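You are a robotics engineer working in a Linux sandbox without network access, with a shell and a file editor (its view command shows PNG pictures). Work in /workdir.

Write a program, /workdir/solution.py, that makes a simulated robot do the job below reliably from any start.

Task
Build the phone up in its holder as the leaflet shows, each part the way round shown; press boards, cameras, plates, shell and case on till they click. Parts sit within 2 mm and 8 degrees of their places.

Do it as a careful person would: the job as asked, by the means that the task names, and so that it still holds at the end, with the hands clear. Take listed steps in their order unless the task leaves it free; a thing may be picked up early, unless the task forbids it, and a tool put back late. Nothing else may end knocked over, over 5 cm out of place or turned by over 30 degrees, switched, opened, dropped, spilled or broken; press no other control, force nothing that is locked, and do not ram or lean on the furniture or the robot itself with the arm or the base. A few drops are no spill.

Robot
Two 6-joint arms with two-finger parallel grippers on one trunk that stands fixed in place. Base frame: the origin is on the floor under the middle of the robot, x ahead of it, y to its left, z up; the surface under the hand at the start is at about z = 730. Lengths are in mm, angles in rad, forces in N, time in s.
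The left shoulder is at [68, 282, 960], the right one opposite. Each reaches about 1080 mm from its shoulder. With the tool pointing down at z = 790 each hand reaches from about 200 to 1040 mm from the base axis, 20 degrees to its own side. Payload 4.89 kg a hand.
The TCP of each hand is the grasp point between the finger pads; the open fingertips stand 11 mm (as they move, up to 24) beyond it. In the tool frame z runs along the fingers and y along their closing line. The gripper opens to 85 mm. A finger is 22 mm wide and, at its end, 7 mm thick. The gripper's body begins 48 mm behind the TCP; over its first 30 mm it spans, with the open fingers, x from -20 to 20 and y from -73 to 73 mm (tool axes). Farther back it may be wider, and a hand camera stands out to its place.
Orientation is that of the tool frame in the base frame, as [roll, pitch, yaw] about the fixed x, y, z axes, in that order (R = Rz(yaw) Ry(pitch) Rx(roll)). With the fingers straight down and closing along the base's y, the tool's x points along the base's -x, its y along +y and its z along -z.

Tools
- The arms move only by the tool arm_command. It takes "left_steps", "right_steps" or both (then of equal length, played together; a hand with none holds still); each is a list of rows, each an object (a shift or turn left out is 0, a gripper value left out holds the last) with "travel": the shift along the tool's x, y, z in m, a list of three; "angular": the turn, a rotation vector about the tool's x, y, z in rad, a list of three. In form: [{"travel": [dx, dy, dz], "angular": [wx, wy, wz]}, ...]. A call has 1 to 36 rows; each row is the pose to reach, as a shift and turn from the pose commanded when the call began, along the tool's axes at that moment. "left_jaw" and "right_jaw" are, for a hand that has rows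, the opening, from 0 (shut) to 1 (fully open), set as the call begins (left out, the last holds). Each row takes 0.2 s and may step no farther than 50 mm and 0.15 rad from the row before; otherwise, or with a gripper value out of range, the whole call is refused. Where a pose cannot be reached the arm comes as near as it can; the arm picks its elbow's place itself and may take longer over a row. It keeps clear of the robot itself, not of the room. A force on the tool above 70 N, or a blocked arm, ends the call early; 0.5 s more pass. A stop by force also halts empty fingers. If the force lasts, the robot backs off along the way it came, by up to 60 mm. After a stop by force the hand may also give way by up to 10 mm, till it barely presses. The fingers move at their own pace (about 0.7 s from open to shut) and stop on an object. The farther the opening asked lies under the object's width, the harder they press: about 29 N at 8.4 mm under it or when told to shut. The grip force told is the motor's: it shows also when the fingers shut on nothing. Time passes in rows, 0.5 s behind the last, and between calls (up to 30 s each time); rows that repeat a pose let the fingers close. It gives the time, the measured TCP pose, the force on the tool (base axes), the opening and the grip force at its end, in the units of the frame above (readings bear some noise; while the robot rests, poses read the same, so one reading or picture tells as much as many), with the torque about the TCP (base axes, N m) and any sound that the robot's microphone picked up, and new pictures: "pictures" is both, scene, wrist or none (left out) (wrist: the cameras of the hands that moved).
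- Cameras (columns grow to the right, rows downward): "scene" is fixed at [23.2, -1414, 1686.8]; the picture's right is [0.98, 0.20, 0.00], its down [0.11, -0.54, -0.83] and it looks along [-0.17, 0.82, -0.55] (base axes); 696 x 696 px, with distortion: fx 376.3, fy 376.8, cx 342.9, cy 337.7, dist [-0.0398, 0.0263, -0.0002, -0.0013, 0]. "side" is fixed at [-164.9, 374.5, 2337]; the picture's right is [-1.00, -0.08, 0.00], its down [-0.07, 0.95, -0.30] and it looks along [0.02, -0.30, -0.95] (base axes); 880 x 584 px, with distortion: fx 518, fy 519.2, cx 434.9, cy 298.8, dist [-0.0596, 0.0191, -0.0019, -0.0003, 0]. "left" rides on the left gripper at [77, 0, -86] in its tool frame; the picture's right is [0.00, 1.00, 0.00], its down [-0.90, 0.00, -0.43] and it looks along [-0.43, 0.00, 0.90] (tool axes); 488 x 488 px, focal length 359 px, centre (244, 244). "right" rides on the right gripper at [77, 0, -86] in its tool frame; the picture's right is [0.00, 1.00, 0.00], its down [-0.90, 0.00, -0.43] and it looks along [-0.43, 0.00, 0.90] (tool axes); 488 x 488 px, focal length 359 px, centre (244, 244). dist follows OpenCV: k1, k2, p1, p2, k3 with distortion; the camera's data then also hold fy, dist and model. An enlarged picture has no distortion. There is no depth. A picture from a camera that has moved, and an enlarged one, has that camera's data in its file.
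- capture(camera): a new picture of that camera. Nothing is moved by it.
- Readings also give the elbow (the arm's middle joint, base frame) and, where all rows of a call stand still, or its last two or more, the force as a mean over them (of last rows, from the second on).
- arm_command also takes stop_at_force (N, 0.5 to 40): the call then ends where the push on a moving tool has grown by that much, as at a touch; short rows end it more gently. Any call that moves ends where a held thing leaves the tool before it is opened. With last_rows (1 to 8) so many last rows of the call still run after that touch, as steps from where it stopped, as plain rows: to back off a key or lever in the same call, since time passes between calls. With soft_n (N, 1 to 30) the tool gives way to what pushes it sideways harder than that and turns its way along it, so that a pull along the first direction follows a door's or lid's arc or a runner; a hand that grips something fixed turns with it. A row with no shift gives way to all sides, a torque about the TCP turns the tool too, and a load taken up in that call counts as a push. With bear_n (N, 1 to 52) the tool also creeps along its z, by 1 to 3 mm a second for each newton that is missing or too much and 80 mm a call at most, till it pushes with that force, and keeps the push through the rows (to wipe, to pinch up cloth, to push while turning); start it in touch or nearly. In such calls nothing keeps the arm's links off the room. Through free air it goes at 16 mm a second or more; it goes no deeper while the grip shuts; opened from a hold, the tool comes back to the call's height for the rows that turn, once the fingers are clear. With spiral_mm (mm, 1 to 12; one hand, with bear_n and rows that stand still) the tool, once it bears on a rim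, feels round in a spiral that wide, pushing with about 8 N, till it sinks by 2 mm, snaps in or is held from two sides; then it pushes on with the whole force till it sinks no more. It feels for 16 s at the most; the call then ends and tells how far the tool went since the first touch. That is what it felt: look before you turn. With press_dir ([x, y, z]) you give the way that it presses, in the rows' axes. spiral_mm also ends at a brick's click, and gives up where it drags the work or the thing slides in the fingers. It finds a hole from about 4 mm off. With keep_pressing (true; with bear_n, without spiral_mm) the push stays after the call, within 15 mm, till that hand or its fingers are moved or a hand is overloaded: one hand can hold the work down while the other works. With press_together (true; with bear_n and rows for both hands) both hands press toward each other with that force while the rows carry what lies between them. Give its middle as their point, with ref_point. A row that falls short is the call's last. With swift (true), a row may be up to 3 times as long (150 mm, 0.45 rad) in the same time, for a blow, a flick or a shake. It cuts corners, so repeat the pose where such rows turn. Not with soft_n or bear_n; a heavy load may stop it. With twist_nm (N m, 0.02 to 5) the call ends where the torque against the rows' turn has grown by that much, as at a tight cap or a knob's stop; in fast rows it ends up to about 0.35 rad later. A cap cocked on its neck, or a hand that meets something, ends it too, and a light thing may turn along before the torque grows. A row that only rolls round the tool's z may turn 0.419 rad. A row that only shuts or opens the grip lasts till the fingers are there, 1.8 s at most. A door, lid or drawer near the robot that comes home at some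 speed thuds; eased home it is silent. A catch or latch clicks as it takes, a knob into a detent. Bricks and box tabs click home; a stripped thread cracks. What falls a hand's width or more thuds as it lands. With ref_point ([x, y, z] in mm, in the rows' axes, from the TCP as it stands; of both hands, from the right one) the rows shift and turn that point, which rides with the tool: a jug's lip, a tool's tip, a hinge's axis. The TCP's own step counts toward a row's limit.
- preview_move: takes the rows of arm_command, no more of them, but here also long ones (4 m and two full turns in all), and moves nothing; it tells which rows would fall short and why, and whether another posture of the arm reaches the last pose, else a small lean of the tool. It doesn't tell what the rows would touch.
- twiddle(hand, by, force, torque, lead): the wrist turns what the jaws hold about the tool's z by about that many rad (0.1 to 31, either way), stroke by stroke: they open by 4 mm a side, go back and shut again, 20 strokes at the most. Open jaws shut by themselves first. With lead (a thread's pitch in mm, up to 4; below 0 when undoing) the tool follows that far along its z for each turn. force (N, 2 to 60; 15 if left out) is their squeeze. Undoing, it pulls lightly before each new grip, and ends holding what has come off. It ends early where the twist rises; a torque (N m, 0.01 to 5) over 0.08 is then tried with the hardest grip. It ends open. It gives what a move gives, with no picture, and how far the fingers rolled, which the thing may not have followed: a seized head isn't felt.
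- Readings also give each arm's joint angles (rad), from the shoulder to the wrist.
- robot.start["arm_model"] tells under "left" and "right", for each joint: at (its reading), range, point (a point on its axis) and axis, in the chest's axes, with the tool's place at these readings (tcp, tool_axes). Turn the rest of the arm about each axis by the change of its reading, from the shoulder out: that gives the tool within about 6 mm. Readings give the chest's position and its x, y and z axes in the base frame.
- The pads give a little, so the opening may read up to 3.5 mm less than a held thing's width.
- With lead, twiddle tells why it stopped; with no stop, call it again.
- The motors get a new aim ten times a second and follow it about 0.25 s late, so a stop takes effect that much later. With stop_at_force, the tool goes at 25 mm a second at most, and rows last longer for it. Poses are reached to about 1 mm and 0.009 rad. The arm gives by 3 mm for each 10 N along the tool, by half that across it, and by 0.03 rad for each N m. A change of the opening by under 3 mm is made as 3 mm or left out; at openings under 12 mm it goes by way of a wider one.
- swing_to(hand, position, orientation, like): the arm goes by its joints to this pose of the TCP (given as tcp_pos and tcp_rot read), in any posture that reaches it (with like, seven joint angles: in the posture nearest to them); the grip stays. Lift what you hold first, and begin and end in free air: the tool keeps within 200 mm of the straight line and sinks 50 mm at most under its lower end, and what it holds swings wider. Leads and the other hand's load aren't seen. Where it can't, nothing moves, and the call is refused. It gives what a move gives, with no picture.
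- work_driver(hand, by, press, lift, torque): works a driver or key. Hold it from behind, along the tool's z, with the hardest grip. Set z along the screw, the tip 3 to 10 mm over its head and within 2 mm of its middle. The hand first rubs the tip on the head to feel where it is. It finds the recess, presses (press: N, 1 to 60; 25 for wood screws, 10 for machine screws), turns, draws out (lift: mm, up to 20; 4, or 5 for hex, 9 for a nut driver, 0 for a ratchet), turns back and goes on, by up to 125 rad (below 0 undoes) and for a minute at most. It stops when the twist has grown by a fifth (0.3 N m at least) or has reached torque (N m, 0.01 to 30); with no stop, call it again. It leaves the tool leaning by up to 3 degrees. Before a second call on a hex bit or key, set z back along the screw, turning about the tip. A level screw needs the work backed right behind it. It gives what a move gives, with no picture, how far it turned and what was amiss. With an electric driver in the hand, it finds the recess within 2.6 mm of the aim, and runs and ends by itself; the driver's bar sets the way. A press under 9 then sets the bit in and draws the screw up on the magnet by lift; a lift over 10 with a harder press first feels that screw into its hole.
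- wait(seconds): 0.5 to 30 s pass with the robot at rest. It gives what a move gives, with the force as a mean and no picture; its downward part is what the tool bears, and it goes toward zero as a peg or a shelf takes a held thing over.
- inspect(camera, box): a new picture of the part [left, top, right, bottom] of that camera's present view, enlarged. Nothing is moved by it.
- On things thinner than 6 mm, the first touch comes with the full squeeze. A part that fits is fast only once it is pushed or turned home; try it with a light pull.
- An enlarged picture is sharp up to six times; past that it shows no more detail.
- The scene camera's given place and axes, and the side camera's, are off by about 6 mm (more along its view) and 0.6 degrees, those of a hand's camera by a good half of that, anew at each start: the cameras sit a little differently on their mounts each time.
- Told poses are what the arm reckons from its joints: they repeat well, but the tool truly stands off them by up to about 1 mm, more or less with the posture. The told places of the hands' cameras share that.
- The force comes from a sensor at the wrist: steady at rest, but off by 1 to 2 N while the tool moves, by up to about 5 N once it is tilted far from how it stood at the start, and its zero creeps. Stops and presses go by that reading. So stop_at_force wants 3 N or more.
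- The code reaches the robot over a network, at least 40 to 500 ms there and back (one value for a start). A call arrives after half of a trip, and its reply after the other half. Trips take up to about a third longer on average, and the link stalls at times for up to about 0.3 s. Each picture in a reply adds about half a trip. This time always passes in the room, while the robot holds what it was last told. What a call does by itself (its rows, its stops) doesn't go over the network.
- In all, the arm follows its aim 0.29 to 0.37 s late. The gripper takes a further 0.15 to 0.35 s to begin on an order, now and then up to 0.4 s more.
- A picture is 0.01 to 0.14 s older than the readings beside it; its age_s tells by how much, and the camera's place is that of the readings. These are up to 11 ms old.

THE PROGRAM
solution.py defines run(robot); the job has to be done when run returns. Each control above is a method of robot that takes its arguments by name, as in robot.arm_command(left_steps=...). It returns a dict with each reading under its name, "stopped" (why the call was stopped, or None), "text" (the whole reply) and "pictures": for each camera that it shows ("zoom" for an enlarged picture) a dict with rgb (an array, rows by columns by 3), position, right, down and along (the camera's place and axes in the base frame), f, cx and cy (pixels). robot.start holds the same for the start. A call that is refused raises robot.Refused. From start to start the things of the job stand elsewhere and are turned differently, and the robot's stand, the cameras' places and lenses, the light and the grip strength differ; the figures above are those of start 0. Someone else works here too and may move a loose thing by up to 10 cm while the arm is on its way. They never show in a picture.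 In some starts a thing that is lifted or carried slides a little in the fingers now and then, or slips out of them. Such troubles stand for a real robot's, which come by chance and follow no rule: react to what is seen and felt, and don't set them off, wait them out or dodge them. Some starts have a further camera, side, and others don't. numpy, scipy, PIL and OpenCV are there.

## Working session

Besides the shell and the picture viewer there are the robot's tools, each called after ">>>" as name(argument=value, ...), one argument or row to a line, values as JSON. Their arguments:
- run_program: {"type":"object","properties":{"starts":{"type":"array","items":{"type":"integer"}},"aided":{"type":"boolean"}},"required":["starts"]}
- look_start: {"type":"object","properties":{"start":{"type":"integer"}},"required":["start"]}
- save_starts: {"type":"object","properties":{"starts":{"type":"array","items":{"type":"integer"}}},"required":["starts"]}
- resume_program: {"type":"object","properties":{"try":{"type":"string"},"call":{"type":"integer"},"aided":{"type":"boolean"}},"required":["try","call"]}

Start 0 reads:
time: 0.0
left_tcp_pos: [537.4, 313.8, 1041.0]
left_tcp_rot: [-3.142, 0.0, 3.141]
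left_contact_force: [0.0, 0.0, 0.0]
left_ft_torque: [0.0, 0.0, 0.0]
left_opening: 85.1
left_gripper_force: 0.0
left_joint angles: [-0.059, -0.019, 0.0, 1.854, 1.834, 1.571, -0.058]
left_elbow: [52.1, 413.0, 1385.0]
right_tcp_pos: [592.5, -249.4, 1066.7]
right_tcp_rot: [-3.141, -0.002, -3.141]
right_contact_force: [0.0, 0.0, 0.0]
right_ft_torque: [0.0, 0.0, 0.0]
right_opening: 85.1
right_gripper_force: 0.1
right_joint angles: [0.068, 0.136, 0.0, 1.62, 1.754, 1.571, 0.068]
right_elbow: [116.8, -409.1, 1380.8]
chest position: [-0.0, -0.0, 960.0]
chest axes: [[1.0, 0.0, 0.0], [0.0, 1.0, 0.0], [0.0, 0.0, 1.0]]
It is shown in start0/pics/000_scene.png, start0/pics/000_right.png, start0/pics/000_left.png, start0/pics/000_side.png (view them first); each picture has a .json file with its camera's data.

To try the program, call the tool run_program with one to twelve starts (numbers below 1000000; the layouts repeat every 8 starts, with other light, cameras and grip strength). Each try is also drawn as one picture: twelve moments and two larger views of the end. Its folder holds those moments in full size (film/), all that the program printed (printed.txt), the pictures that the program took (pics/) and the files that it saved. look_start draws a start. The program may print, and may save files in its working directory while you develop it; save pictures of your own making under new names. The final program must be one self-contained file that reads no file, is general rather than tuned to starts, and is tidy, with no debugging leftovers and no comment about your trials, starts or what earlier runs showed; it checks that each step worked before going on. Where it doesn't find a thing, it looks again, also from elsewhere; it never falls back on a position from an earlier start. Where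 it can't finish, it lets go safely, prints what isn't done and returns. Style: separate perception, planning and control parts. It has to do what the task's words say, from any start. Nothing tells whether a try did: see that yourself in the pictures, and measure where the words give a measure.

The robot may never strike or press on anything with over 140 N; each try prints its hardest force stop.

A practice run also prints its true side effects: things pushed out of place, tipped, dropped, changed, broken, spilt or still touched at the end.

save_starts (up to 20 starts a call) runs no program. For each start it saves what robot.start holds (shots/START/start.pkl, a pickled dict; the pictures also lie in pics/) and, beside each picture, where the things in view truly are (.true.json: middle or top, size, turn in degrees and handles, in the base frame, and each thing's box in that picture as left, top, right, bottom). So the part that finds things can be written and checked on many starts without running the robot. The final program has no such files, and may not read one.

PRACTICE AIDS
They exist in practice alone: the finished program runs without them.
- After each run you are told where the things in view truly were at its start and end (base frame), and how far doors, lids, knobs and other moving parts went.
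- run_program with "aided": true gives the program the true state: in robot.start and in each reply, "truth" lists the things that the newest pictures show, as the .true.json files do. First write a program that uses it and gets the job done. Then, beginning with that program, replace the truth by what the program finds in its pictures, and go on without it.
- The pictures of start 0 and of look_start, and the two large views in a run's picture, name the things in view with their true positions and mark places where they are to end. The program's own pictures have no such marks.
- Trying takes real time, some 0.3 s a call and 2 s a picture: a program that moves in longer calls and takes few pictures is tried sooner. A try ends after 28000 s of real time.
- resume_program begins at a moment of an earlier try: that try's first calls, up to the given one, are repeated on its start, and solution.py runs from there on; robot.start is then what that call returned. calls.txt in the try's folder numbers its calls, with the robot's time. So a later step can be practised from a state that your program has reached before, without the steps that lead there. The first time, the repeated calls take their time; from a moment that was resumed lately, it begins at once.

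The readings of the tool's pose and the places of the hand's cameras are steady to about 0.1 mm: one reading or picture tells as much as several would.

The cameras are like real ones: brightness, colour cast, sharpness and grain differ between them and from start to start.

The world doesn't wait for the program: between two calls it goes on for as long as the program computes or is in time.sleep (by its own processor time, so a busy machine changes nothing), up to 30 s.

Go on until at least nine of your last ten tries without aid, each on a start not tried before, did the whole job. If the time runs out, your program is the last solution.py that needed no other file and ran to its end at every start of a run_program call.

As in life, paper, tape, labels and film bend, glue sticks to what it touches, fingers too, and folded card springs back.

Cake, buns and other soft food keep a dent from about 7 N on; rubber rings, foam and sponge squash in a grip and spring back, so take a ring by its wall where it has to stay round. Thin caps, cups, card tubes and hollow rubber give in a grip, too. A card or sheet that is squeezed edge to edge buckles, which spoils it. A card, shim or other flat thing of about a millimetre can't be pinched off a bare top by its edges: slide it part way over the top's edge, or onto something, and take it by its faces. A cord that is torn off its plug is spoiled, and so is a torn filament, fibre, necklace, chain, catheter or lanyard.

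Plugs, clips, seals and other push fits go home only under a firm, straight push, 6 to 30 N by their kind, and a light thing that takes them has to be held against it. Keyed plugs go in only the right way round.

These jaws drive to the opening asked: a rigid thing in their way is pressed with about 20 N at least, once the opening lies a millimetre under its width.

```bash
cd /workdir; ls -laR . | head -50; nproc; free -g; python3 -c "import numpy, scipy, cv2, PIL, sys; print(sys.version, numpy.__version__, scipy.__version__, cv2.__version__, PIL.__version__)"; pip list 2>/dev/null
```

```text
.:
total 16
drwxr-xr-x  4 agent agent 4096 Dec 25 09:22 .
drwxr-xr-x 22 root  root  4096 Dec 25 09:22 ..
drwxr-xr-x  2 agent agent 4096 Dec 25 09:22 pics
drwxr-xr-x  3 agent agent 4096 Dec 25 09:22 start0

./pics:
total 8
drwxr-xr-x 2 agent agent 4096 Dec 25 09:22 .
drwxr-xr-x 4 agent agent 4096 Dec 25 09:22 ..

./start0:
total 12
drwxr-xr-x 3 agent agent 4096 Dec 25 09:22 .
drwxr-xr-x 4 agent agent 4096 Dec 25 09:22 ..
drwxr-xr-x 2 agent agent 4096 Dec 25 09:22 pics

./start0/pics:
total 2172
drwxr-xr-x 2 agent agent   4096 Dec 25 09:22 .
drwxr-xr-x 3 agent agent   4096 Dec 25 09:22 ..
-rw-r--r-- 1 agent agent    194 Jan  1  1970 000_left.json
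-rw-r--r-- 1 agent agent 371168 Jan  1  1970 000_left.png
-rw-r--r-- 1 agent agent    193 Jan  1  1970 000_right.json
-rw-r--r-- 1 agent agent 330128 Jan  1  1970 000_right.png
-rw-r--r-- 1 agent agent    276 Jan  1  1970 000_scene.json
-rw-r--r-- 1 agent agent 720432 Jan  1  1970 000_scene.png
-rw-r--r-- 1 agent agent    278 Jan  1  1970 000_side.json
-rw-r--r-- 1 agent agent 772549 Jan  1  1970 000_side.png
2
               total        used        free      shared  buff/cache   available
Mem:               3           0           3           0           0           3
Swap:              0           0           0
3.13.15 (main, Aug  5 2026, 12:25:43) [GCC 15.3.0] 2.3.5 1.16.1 4.12.0 12.3.0
```

View /workdir/start0/pics/000_scene.png

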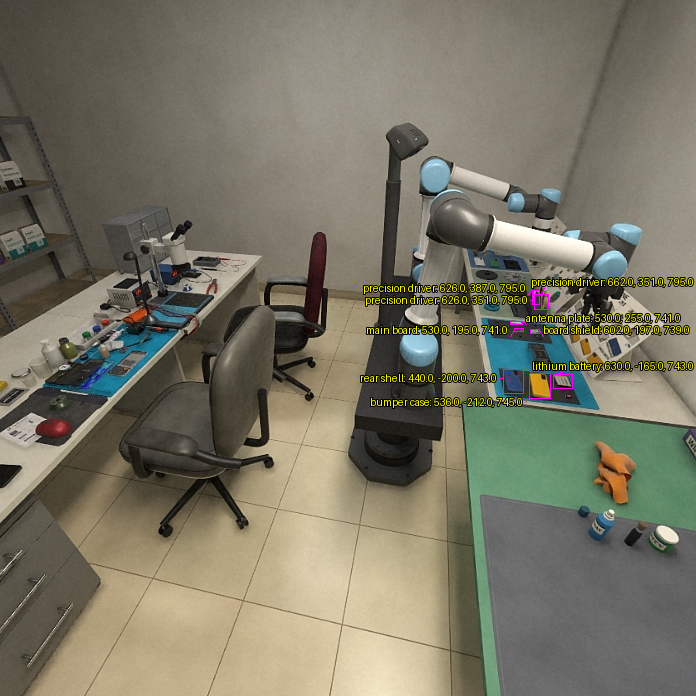

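View /workdir/start0/pics/000_right.png

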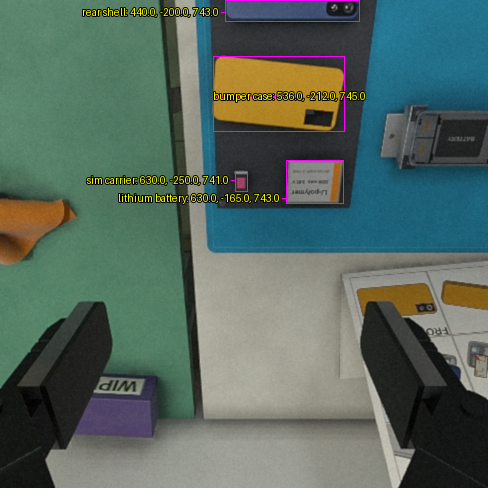

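View /workdir/start0/pics/000_left.png

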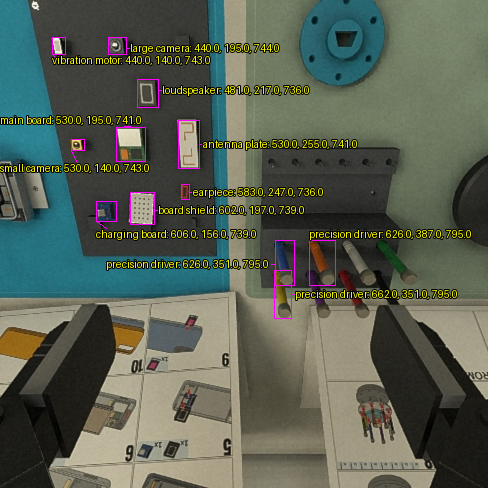

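View /workdir/start0/pics/000_side.png

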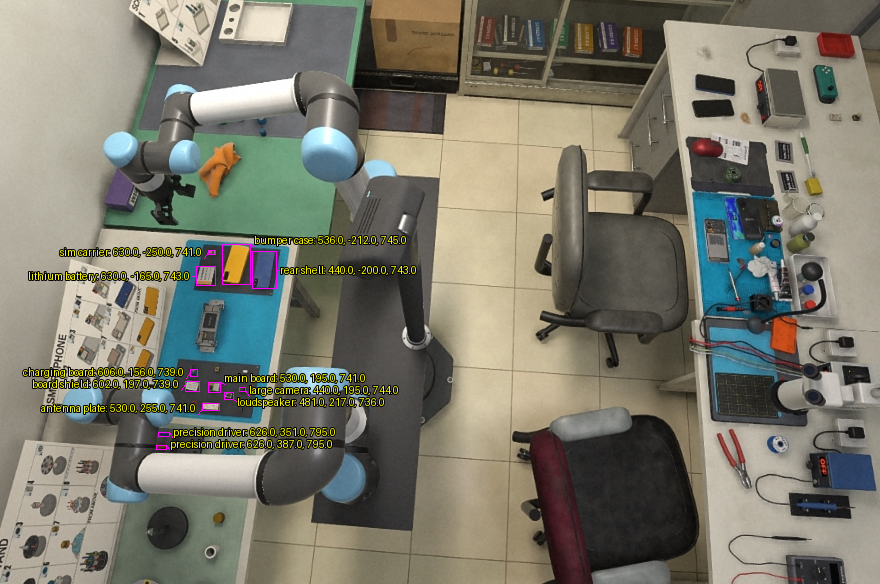

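>>> save_starts(
  starts=[0,1,2,3,4,5,6,7,8,9,10,11,12,13,14,15],
)

```text
shots/0: start.pkl, pics/000_scene.true.json, pics/000_right.true.json, pics/000_left.true.json, pics/000_side.true.json
shots/1: start.pkl, pics/000_scene.true.json, pics/000_right.true.json, pics/000_left.true.json, pics/000_side.true.json
shots/2: start.pkl, pics/000_scene.true.json, pics/000_right.true.json, pics/000_left.true.json, pics/000_side.true.json
shots/3: start.pkl, pics/000_scene.true.json, pics/000_right.true.json, pics/000_left.true.json, pics/000_side.true.json
shots/4: start.pkl, pics/000_scene.true.json, pics/000_right.true.json, pics/000_left.true.json, pics/000_side.true.json
shots/5: start.pkl, pics/000_scene.true.json, pics/000_right.true.json, pics/000_left.true.json, pics/000_side.true.json
shots/6: start.pkl, pics/000_scene.true.json, pics/000_right.true.json, pics/000_left.true.json, pics/000_side.true.json
shots/7: start.pkl, pics/000_scene.true.json, pics/000_right.true.json, pics/000_left.true.json, pics/000_side.true.json
shots/8: start.pkl, pics/000_scene.true.json, pics/000_right.true.json, pics/000_left.true.json, pics/000_side.true.json
shots/9: start.pkl, pics/000_scene.true.json, pics/000_right.true.json, pics/000_left.true.json, pics/000_side.true.json
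shots/10: start.pkl, pics/000_scene.true.json, pics/000_right.true.json, pics/000_left.true.json, pics/000_side.true.json
shots/11: start.pkl, pics/000_scene.true.json, pics/000_right.true.json, pics/000_left.true.json, pics/000_side.true.json
shots/12: start.pkl, pics/000_scene.true.json, pics/000_right.true.json, pics/000_left.true.json, pics/000_side.true.json
shots/13: start.pkl, pics/000_scene.true.json, pics/000_right.true.json, pics/000_left.true.json, pics/000_side.true.json
shots/14: start.pkl, pics/000_scene.true.json, pics/000_right.true.json, pics/000_left.true.json, pics/000_side.true.json
shots/15: start.pkl, pics/000_scene.true.json, pics/000_right.true.json, pics/000_left.true.json, pics/000_side.true.json
```

```bash
cd /workdir; cat start0/pics/*.json; echo; ls -R shots | head -40
```

```text
{"position": [459.3, 313.7, 1126.0], "right": [-0.0004, 1.0, 0.0018], "down": [0.9025, -0.0004, 0.4305], "along": [0.4305, 0.0018, -0.9025], "f": 358.7, "cx": 244.0, "cy": 244.0, "age_s": 0.018}{"position": [516.1, -249.7, 1153.5], "right": [0.0002, 1.0, 0.0013], "down": [0.9032, -0.0008, 0.4293], "along": [0.4293, 0.001, -0.9032], "f": 358.7, "cx": 244.0, "cy": 244.0, "age_s": 0.026}{"position": [23.2, -1414.0, 1686.8], "right": [0.9788, 0.2049, 0.0], "down": [0.1133, -0.5412, -0.8333], "along": [-0.1708, 0.8156, -0.5529], "f": 376.3, "cx": 342.9, "cy": 337.7, "fy": 376.8, "dist": [-0.0398, 0.0263, -0.0002, -0.0013, 0], "model": "radial", "age_s": 0.077}{"position": [-164.9, 374.5, 2337.0], "right": [-0.9972, -0.0754, 0.0], "down": [-0.0718, 0.9499, -0.3042], "along": [0.0229, -0.3033, -0.9526], "f": 518.0, "cx": 434.9, "cy": 298.8, "fy": 519.2, "dist": [-0.0596, 0.0191, -0.0019, -0.0003, 0], "model": "radial", "age_s": 0.085}
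shots:
0
1
10
11
12
13
14
15
2
3
4
5
6
7
8
9

shots/0:
pics
start.pkl

shots/0/pics:
000_left.json
000_left.png
000_left.true.json
000_right.json
000_right.png
000_right.true.json
000_scene.json
000_scene.png
000_scene.true.json
000_side.json
000_side.png
000_side.true.json

shots/1:
pics
start.pkl
```

```bash
cd /workdir; cat shots/0/pics/000_left.true.json; echo; cat shots/0/pics/000_right.true.json; echo;  cat shots/0/pics/000_side.true.json; echo; python3 -c "
import pickle
s=pickle.load(open('shots/0/start.pkl','rb'))
for k,v in s.items():
    if k=='pictures':
        for c,p in v.items(): print(c,{a:(b if a!='rgb' else b.shape) for a,b in p.items()})
    else: print(k,':',v)
"
```

```text
{"time_s": 0.0, "things": [{"name": "vibration motor", "centre": [440.0, 140.0, 743.0], "size": [7.0, 14.0, 6.0], "yaw": -90.0, "tilt": 0, "foot_top_z": [740.0, 746.0], "box": [52, 37, 65, 54]}, {"name": "earpiece", "centre": [583.0, 247.0, 736.0], "size": [7.0, 15.0, 5.0], "yaw": -97.0, "tilt": 0, "foot_top_z": [733.0, 738.0], "box": [181, 184, 189, 199]}, {"name": "loudspeaker", "centre": [481.0, 217.0, 736.0], "size": [19.0, 25.0, 6.0], "yaw": -92.0, "tilt": 0, "foot_top_z": [733.0, 739.0], "box": [137, 79, 158, 107]}, {"name": "lithium battery", "centre": [630.0, -165.0, 743.0], "size": [63.0, 51.0, 6.0], "yaw": -90.0, "tilt": 0, "foot_top_z": [740.0, 746.0]}, {"name": "sim carrier", "centre": [630.0, -250.0, 741.0], "size": [15.0, 23.0, 2.0], "yaw": -90.0, "tilt": 0, "foot_top_z": [740.0, 742.0]}, {"name": "main board", "centre": [530.0, 195.0, 741.0], "size": [26.0, 34.0, 3.0], "yaw": -90.0, "tilt": 0, "foot_top_z": [740.0, 743.0], "box": [116, 127, 145, 161]}, {"name": "board shield", "centre": [602.0, 197.0, 739.0], "size": [26.0, 34.0, 1.0], "yaw": -95.0, "tilt": 18, "foot_top_z":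 [733.0, 745.0], "box": [130, 192, 154, 224]}, {"name": "large camera", "centre": [440.0, 195.0, 744.0], "size": [14.0, 14.0, 7.0], "yaw": -90.0, "tilt": 0, "foot_top_z": [740.0, 747.0], "box": [108, 37, 126, 54]}, {"name": "small camera", "centre": [530.0, 140.0, 743.0], "size": [10.0, 10.0, 7.0], "yaw": -90.0, "tilt": 0, "foot_top_z": [740.0, 747.0], "box": [71, 139, 84, 150]}, {"name": "charging board", "centre": [606.0, 156.0, 739.0], "size": [19.0, 22.0, 4.0], "yaw": -92.0, "tilt": 24, "foot_top_z": [733.0, 744.0], "box": [96, 201, 116, 221]}, {"name": "antenna plate", "centre": [530.0, 255.0, 741.0], "size": [19.0, 49.0, 1.0], "yaw": -90.0, "tilt": 0, "foot_top_z": [740.0, 741.0], "box": [178, 120, 199, 168]}, {"name": "rear shell", "centre": [440.0, -200.0, 743.0], "size": [128.0, 57.0, 6.0], "yaw": -90.0, "tilt": 0, "foot_top_z": [740.0, 746.0]}, {"name": "bumper case", "centre": [536.0, -212.0, 745.0], "size": [132.0, 61.0, 11.0], "yaw": -96.0, "tilt": 0, "foot_top_z": [740.0, 751.0]}, {"name": "precision driver", "centre": [626.0, 351.0, 795.0], "size": [12.0, 12.0, 122.0], "yaw": -90.0, "tilt": 1, "foot_top_z": [734.0, 856.0], "box": [275, 240, 294, 285]}, {"name": "precision driver", "centre": [626.0, 387.0, 795.0], "size": [12.0, 12.0, 122.0], "yaw": -90.0, "tilt": 1, "foot_top_z": [734.0, 856.0], "box": [309, 240, 335, 285]}, {"name": "precision driver", "centre": [662.0, 351.0, 795.0], "size": [12.0, 12.0, 122.0], "yaw": -90.0, "tilt": 1, "foot_top_z": [734.0, 856.0], "box": [274, 270, 291, 318]}]}
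{"time_s": 0.0, "things": [{"name": "vibration motor", "centre": [440.0, 140.0, 743.0], "size": [7.0, 14.0, 6.0], "yaw": -90.0, "tilt": 0, "foot_top_z": [740.0, 746.0]}, {"name": "earpiece", "centre": [583.0, 247.0, 736.0], "size": [7.0, 15.0, 5.0], "yaw": -97.0, "tilt": 0, "foot_top_z": [733.0, 738.0]}, {"name": "loudspeaker", "centre": [481.0, 217.0, 736.0], "size": [19.0, 25.0, 6.0], "yaw": -92.0, "tilt": 0, "foot_top_z": [733.0, 739.0]}, {"name": "lithium battery", "centre": [630.0, -165.0, 743.0], "size": [63.0, 51.0, 6.0], "yaw": -90.0, "tilt": 0, "foot_top_z": [740.0, 746.0], "box": [286, 160, 343, 203]}, {"name": "sim carrier", "centre": [630.0, -250.0, 741.0], "size": [15.0, 23.0, 2.0], "yaw": -90.0, "tilt": 0, "foot_top_z": [740.0, 742.0], "box": [235, 171, 247, 191]}, {"name": "main board", "centre": [530.0, 195.0, 741.0], "size": [26.0, 34.0, 3.0], "yaw": -90.0, "tilt": 0, "foot_top_z": [740.0, 743.0]}, {"name": "board shield", "centre": [602.0, 197.0, 739.0], "size": [26.0, 34.0, 1.0], "yaw": -95.0, "tilt": 18, "foot_top_z": [733.0, 745.0]}, {"name": "large camera", "centre": [440.0, 195.0, 744.0], "size": [14.0, 14.0, 7.0], "yaw": -90.0, "tilt": 0, "foot_top_z": [740.0, 747.0]}, {"name": "small camera", "centre": [530.0, 140.0, 743.0], "size": [10.0, 10.0, 7.0], "yaw": -90.0, "tilt": 0, "foot_top_z": [740.0, 747.0]}, {"name": "charging board", "centre": [606.0, 156.0, 739.0], "size": [19.0, 22.0, 4.0], "yaw": -92.0, "tilt": 24, "foot_top_z": [733.0, 744.0]}, {"name": "antenna plate", "centre": [530.0, 255.0, 741.0], "size": [19.0, 49.0, 1.0], "yaw": -90.0, "tilt": 0, "foot_top_z": [740.0, 741.0]}, {"name": "rear shell", "centre": [440.0, -200.0, 743.0], "size": [128.0, 57.0, 6.0], "yaw": -90.0, "tilt": 0, "foot_top_z": [740.0, 746.0], "box": [225, 0, 359, 21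]}, {"name": "bumper case", "centre": [536.0, -212.0, 745.0], "size": [132.0, 61.0, 11.0], "yaw": -96.0, "tilt": 0, "foot_top_z": [740.0, 751.0], "box": [213, 56, 344, 131]}, {"name": "precision driver", "centre": [626.0, 351.0, 795.0], "size": [12.0, 12.0, 122.0], "yaw": -90.0, "tilt": 1, "foot_top_z": [734.0, 856.0]}, {"name": "precision driver", "centre": [626.0, 387.0, 795.0], "size": [12.0, 12.0, 122.0], "yaw": -90.0, "tilt": 1, "foot_top_z": [734.0, 856.0]}, {"name": "precision driver", "centre": [662.0, 351.0, 795.0], "size": [12.0, 12.0, 122.0], "yaw": -90.0, "tilt": 1, "foot_top_z": [734.0, 856.0]}]}
{"time_s": 0.0, "things": [{"name": "vibration motor", "centre": [440.0, 140.0, 743.0], "size": [7.0, 14.0, 6.0], "yaw": -90.0, "tilt": 0, "foot_top_z": [740.0, 746.0]}, {"name": "earpiece", "centre": [583.0, 247.0, 736.0], "size": [7.0, 15.0, 5.0], "yaw": -97.0, "tilt": 0, "foot_top_z": [733.0, 738.0]}, {"name": "loudspeaker", "centre": [481.0, 217.0, 736.0], "size": [19.0, 25.0, 6.0], "yaw": -92.0, "tilt": 0, "foot_top_z": [733.0, 739.0], "box": [224, 392, 233, 399]}, {"name": "lithium battery", "centre": [630.0, -165.0, 743.0], "size": [63.0, 51.0, 6.0], "yaw": -90.0, "tilt": 0, "foot_top_z": [740.0, 746.0], "box": [196, 266, 215, 285]}, {"name": "sim carrier", "centre": [630.0, -250.0, 741.0], "size": [15.0, 23.0, 2.0], "yaw": -90.0, "tilt": 0, "foot_top_z": [740.0, 742.0], "box": [208, 250, 215, 254]}, {"name": "main board", "centre": [530.0, 195.0, 741.0], "size": [26.0, 34.0, 3.0], "yaw": -90.0, "tilt": 0, "foot_top_z": [740.0, 743.0], "box": [208, 382, 220, 392]}, {"name": "board shield", "centre": [602.0, 197.0, 739.0], "size": [26.0, 34.0, 1.0], "yaw": -95.0, "tilt": 18, "foot_top_z": [733.0, 745.0], "box": [185, 381, 199, 391]}, {"name": "large camera", "centre":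 [440.0, 195.0, 744.0], "size": [14.0, 14.0, 7.0], "yaw": -90.0, "tilt": 0, "foot_top_z": [740.0, 747.0], "box": [239, 387, 245, 391]}, {"name": "small camera", "centre": [530.0, 140.0, 743.0], "size": [10.0, 10.0, 7.0], "yaw": -90.0, "tilt": 0, "foot_top_z": [740.0, 747.0]}, {"name": "charging board", "centre": [606.0, 156.0, 739.0], "size": [19.0, 22.0, 4.0], "yaw": -92.0, "tilt": 24, "foot_top_z": [733.0, 744.0], "box": [190, 369, 197, 376]}, {"name": "antenna plate", "centre": [530.0, 255.0, 741.0], "size": [19.0, 49.0, 1.0], "yaw": -90.0, "tilt": 0, "foot_top_z": [740.0, 741.0], "box": [202, 403, 219, 410]}, {"name": "rear shell", "centre": [440.0, -200.0, 743.0], "size": [128.0, 57.0, 6.0], "yaw": -90.0, "tilt": 0, "foot_top_z": [740.0, 746.0], "box": [252, 251, 276, 288]}, {"name": "bumper case", "centre": [536.0, -212.0, 745.0], "size": [132.0, 61.0, 11.0], "yaw": -96.0, "tilt": 0, "foot_top_z": [740.0, 751.0], "box": [222, 244, 250, 284]}, {"name": "precision driver", "centre": [626.0, 351.0, 795.0], "size": [12.0, 12.0, 122.0], "yaw": -90.0, "tilt": 1, "foot_top_z": [734.0, 856.0], "box": [158, 432, 169, 436]}, {"name": "precision driver", "centre": [626.0, 387.0, 795.0], "size": [12.0, 12.0, 122.0], "yaw": -90.0, "tilt": 1, "foot_top_z": [734.0, 856.0], "box": [156, 445, 166, 449]}, {"name": "precision driver", "centre": [662.0, 351.0, 795.0], "size": [12.0, 12.0, 122.0], "yaw": -90.0, "tilt": 1, "foot_top_z": [734.0, 856.0]}]}
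stopped : None
text : time: 0.0
left_tcp_pos: [537.4, 313.8, 1041.0]
left_tcp_rot: [-3.142, 0.0, 3.141]
left_contact_force: [0.0, 0.0, 0.0]
left_ft_torque: [0.0, 0.0, 0.0]
left_opening: 85.1
left_gripper_force: 0.0
left_joint angles: [-0.059, -0.019, 0.0, 1.854, 1.834, 1.571, -0.058]
left_elbow: [52.1, 413.0, 1385.0]
right_tcp_pos: [592.5, -249.4, 1066.7]
right_tcp_rot: [-3.141, -0.002, -3.141]
right_contact_force: [0.0, 0.0, 0.0]
right_ft_torque: [0.0, 0.0, 0.0]
right_opening: 85.1
right_gripper_force: 0.1
right_joint angles: [0.068, 0.136, 0.0, 1.62, 1.754, 1.571, 0.068]
right_elbow: [116.8, -409.1, 1380.8]
chest position: [-0.0, -0.0, 960.0]
chest axes: [[1.0, 0.0, 0.0], [0.0, 1.0, 0.0], [0.0, 0.0, 1.0]]
time : 0.0
left_tcp_pos : [537.4, 313.8, 1041.0]
left_tcp_rot : [-3.142, 0.0, 3.141]
left_contact_force : [0.0, 0.0, 0.0]
left_ft_torque : [0.0, 0.0, 0.0]
left_opening : 85.1
left_gripper_force : 0.0
left_joint angles : [-0.059, -0.019, 0.0, 1.854, 1.834, 1.571, -0.058]
left_elbow : [52.1, 413.0, 1385.0]
right_tcp_pos : [592.5, -249.4, 1066.7]
right_tcp_rot : [-3.141, -0.002, -3.141]
right_contact_force : [0.0, 0.0, 0.0]
right_ft_torque : [0.0, 0.0, 0.0]
right_opening : 85.1
right_gripper_force : 0.1
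right_joint angles : [0.068, 0.136, 0.0, 1.62, 1.754, 1.571, 0.068]
right_elbow : [116.8, -409.1, 1380.8]
chest position : [-0.0, -0.0, 960.0]
chest axes : [[1.0, 0.0, 0.0], [0.0, 1.0, 0.0], [0.0, 0.0, 1.0]]
scene {'position': array([   23.2, -1414. ,  1686.8]), 'right': array([0.9788, 0.2049, 0.    ]), 'down': array([ 0.1133, -0.5412, -0.8333]), 'along': array([-0.1708,  0.8156, -0.5529]), 'f': 376.3, 'cx': 342.9, 'cy': 337.7, 'fy': 376.8, 'dist': array([-0.0398,  0.0263, -0.0002, -0.0013,  0.    ]), 'model': 'radial', 'age_s': 0.077, 'rgb': (696, 696, 3)}
right {'position': array([ 516.1, -249.7, 1153.5]), 'right': array([2.0e-04, 1.0e+00, 1.3e-03]), 'down': array([ 9.032e-01, -8.000e-04,  4.293e-01]), 'along': array([ 0.4293,  0.001 , -0.9032]), 'f': 358.7, 'cx': 244.0, 'cy': 244.0, 'age_s': 0.026, 'rgb': (488, 488, 3)}
left {'position': array([ 459.3,  313.7, 1126. ]), 'right': array([-4.0e-04,  1.0e+00,  1.8e-03]), 'down': array([ 9.025e-01, -4.000e-04,  4.305e-01]), 'along': array([ 0.4305,  0.0018, -0.9025]), 'f': 358.7, 'cx': 244.0, 'cy': 244.0, 'age_s': 0.018, 'rgb': (488, 488, 3)}
side {'position': array([-164.9,  374.5, 2337. ]), 'right': array([-0.9972, -0.0754,  0.    ]), 'down': array([-0.0718,  0.9499, -0.3042]), 'along': array([ 0.0229, -0.3033, -0.9526]), 'f': 518.0, 'cx': 434.9, 'cy': 298.8, 'fy': 519.2, 'dist': array([-0.0596,  0.0191, -0.0019, -0.0003,  0.    ]), 'model': 'radial', 'age_s': 0.085, 'rgb': (584, 880, 3)}
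arm_model : {'left': {'at': [-0.05864, -0.0192, 0.0, 1.85284, 1.83382, 1.57115, -0.05829], 'range': [[-2.96706, 2.96706], [-1.65806, 1.95477], [0.0, 0.0], [0.03491, 2.86234], [-1.15192, 4.76475], [-2.96706, 2.96706], [-3.05433, 3.05433]], 'point': [[60.0, 420.0, 0.0], [68.1, 282.2, 0.0], [68.1, 282.2, 0.0], [52.2, 412.5, 424.9], [430.1, 434.7, 323.1], [437.6, 307.9, 323.1], [537.4, 313.8, 223.1]], 'axis': [[0.0, 0.0, -1.0], [-0.0585, 0.9983, 0.0], [0.0, 0.0, 0.0], [-0.0585, 0.9983, 0.0], [0.0585, -0.9983, 0.0], [0.9983, 0.0585, 0.0001], [-0.0001, -0.0004, 1.0]], 'slides': [False, False, False, False, False, False, False], 'tcp': [537.4, 313.8, 81.0], 'tool_axes': [[-1.0, -0.0002, -0.0001], [-0.0002, 1.0, 0.0004], [0.0001, 0.0004, -1.0]]}, 'right': {'at': [0.06807, 0.13666, 0.0, 1.61932, 1.75475, 1.5708, 0.06842], 'range': [[-2.96706, 2.96706], [-1.65806, 1.95477], [0.0, 0.0], [0.03491, 2.86234], [-1.15192, 4.76475], [-2.96706, 2.96706], [-3.05433, 3.05433]], 'point': [[60.0, -420.0, 0.0], [50.6, -282.3, 0.0], [50.6, -282.3, 0.0], [117.3, -409.1, 421.0], [501.7, -382.9, 348.9], [493.1, -256.2, 348.9], [592.7, -249.4, 248.8]], 'axis': [[0.0, 0.0, 1.0], [-0.068, 0.9977, 0.0], [0.0, 0.0, 0.0], [-0.068, 0.9977, 0.0], [0.068, -0.9977, 0.0], [-0.9977, -0.068, 0.0011], [-0.0011, 0.0, -1.0]], 'slides': [False, False, False, False, False, False, False], 'tcp': [592.6, -249.4, 106.7], 'tool_axes': [[-1.0, 0.0003, 0.0011], [0.0003, 1.0, 0.0], [-0.0011, 0.0, -1.0]]}}
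```

```bash
cd /workdir; python3 -c "
from PIL import Image
W=488
for n,rng in enumerate([range(0,4),range(4,8)]):
    im=Image.new('RGB',(W*4,W*2))
    for i,s in enumerate(rng):
        im.paste(Image.open(f'shots/{s}/pics/000_right.png'),(i*W,0))
        im.paste(Image.open(f'shots/{s}/pics/000_left.png'),(i*W,W))
    im.save(f'pics/m{n}.png')
"; python3 -c "
import pickle
for i in range(16):
    s=pickle.load(open(f'/workdir/shots/{i}/start.pkl','rb'))
    print(i,s['left_tcp_pos'],s['right_tcp_pos'],s['chest position'] if 'chest position' in s else '', list(s['pictures']), s['pictures']['scene']['position'], s['pictures']['left']['f'],s['pictures']['left']['rgb'].shape)
"
```

```text
0 [537.4, 313.8, 1041.0] [592.5, -249.4, 1066.7] [-0.0, -0.0, 960.0] ['scene', 'right', 'left', 'side'] [   23.2 -1414.   1686.8] 358.7 (488, 488, 3)
1 [588.1, 323.4, 1082.8] [613.3, -223.3, 1076.2] [-0.2, 0.1, 960.0] ['scene', 'right', 'left', 'side'] [-219.6 1436.3 1954.3] 358.7 (488, 488, 3)
2 [617.3, 265.6, 991.6] [555.6, -213.5, 1055.6] [-0.1, -0.1, 960.0] ['scene', 'right', 'left', 'side'] [ 907.5 -689.2 2240.7] 358.7 (488, 488, 3)
3 [617.0, 294.4, 1054.3] [664.4, -233.2, 1068.9] [0.0, 0.1, 959.9] ['scene', 'right', 'left', 'side'] [ -189.6 -1370.2  1808. ] 358.7 (488, 488, 3)
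4 [506.0, 240.8, 1084.5] [541.1, -147.7, 1027.2] [0.1, -0.1, 959.8] ['scene', 'right', 'left', 'side'] [ 872.9   36.3 1849.1] 358.7 (488, 488, 3)
5 [646.9, 346.4, 1017.4] [628.2, -305.3, 1025.8] [-0.1, 0.0, 959.9] ['scene', 'right', 'left', 'side'] [  14.9 1174.7 1626.1] 358.7 (488, 488, 3)
6 [592.6, 263.6, 1016.3] [640.2, -305.1, 1050.4] [-0.2, 0.0, 960.0] ['scene', 'right', 'left', 'side'] [ -502.  -1458.5  1634.6] 358.7 (488, 488, 3)
7 [598.9, 346.9, 990.6] [713.5, -229.6, 984.4] [0.0, 0.0, 960.0] ['scene', 'right', 'left', 'side'] [  323.5 -1312.1  1764.7] 358.7 (488, 488, 3)
8 [654.0, 339.5, 1039.1] [673.0, -279.6, 1008.6] [0.1, -0.0, 960.1] ['scene', 'right', 'left', 'side'] [ -364.9 -1299.2  1870. ] 358.7 (488, 488, 3)
9 [508.3, 236.2, 1078.7] [622.8, -228.3, 996.9] [-0.2, 0.1, 959.9] ['scene', 'right', 'left', 'side'] [ 792.1  800.9 2178.3] 358.7 (488, 488, 3)
10 [561.7, 206.8, 1043.1] [633.7, -260.3, 1032.6] [-0.1, 0.1, 960.0] ['scene', 'right', 'left', 'side'] [ 784.3   53.1 1960.1] 358.7 (488, 488, 3)
11 [648.2, 309.2, 1037.9] [536.9, -161.0, 1085.2] [-0.0, -0.1, 960.0] ['scene', 'right', 'left', 'side'] [ 809.4   97.1 1995.4] 358.7 (488, 488, 3)
12 [668.9, 242.7, 1048.3] [659.1, -286.8, 1080.8] [-0.0, 0.1, 960.1] ['scene', 'right', 'left', 'side'] [-133.7 1382.4 1881.8] 358.7 (488, 488, 3)
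13 [595.9, 337.6, 1028.5] [529.0, -185.9, 1075.6] [-0.1, -0.0, 959.9] ['scene', 'right', 'left', 'side'] [ 657.4 -266.  2108.4] 358.7 (488, 488, 3)
14 [550.1, 242.3, 1065.5] [539.5, -151.9, 1024.6] [-0.1, -0.1, 960.0] ['scene', 'right', 'left', 'side'] [-507.  1303.9 2014.4] 358.7 (488, 488, 3)
15 [644.1, 352.0, 998.8] [587.6, -208.4, 1091.9] [0.0, 0.0, 959.9] ['scene', 'right', 'left', 'side'] [  389.  -1299.8  1735.8] 358.7 (488, 488, 3)
```

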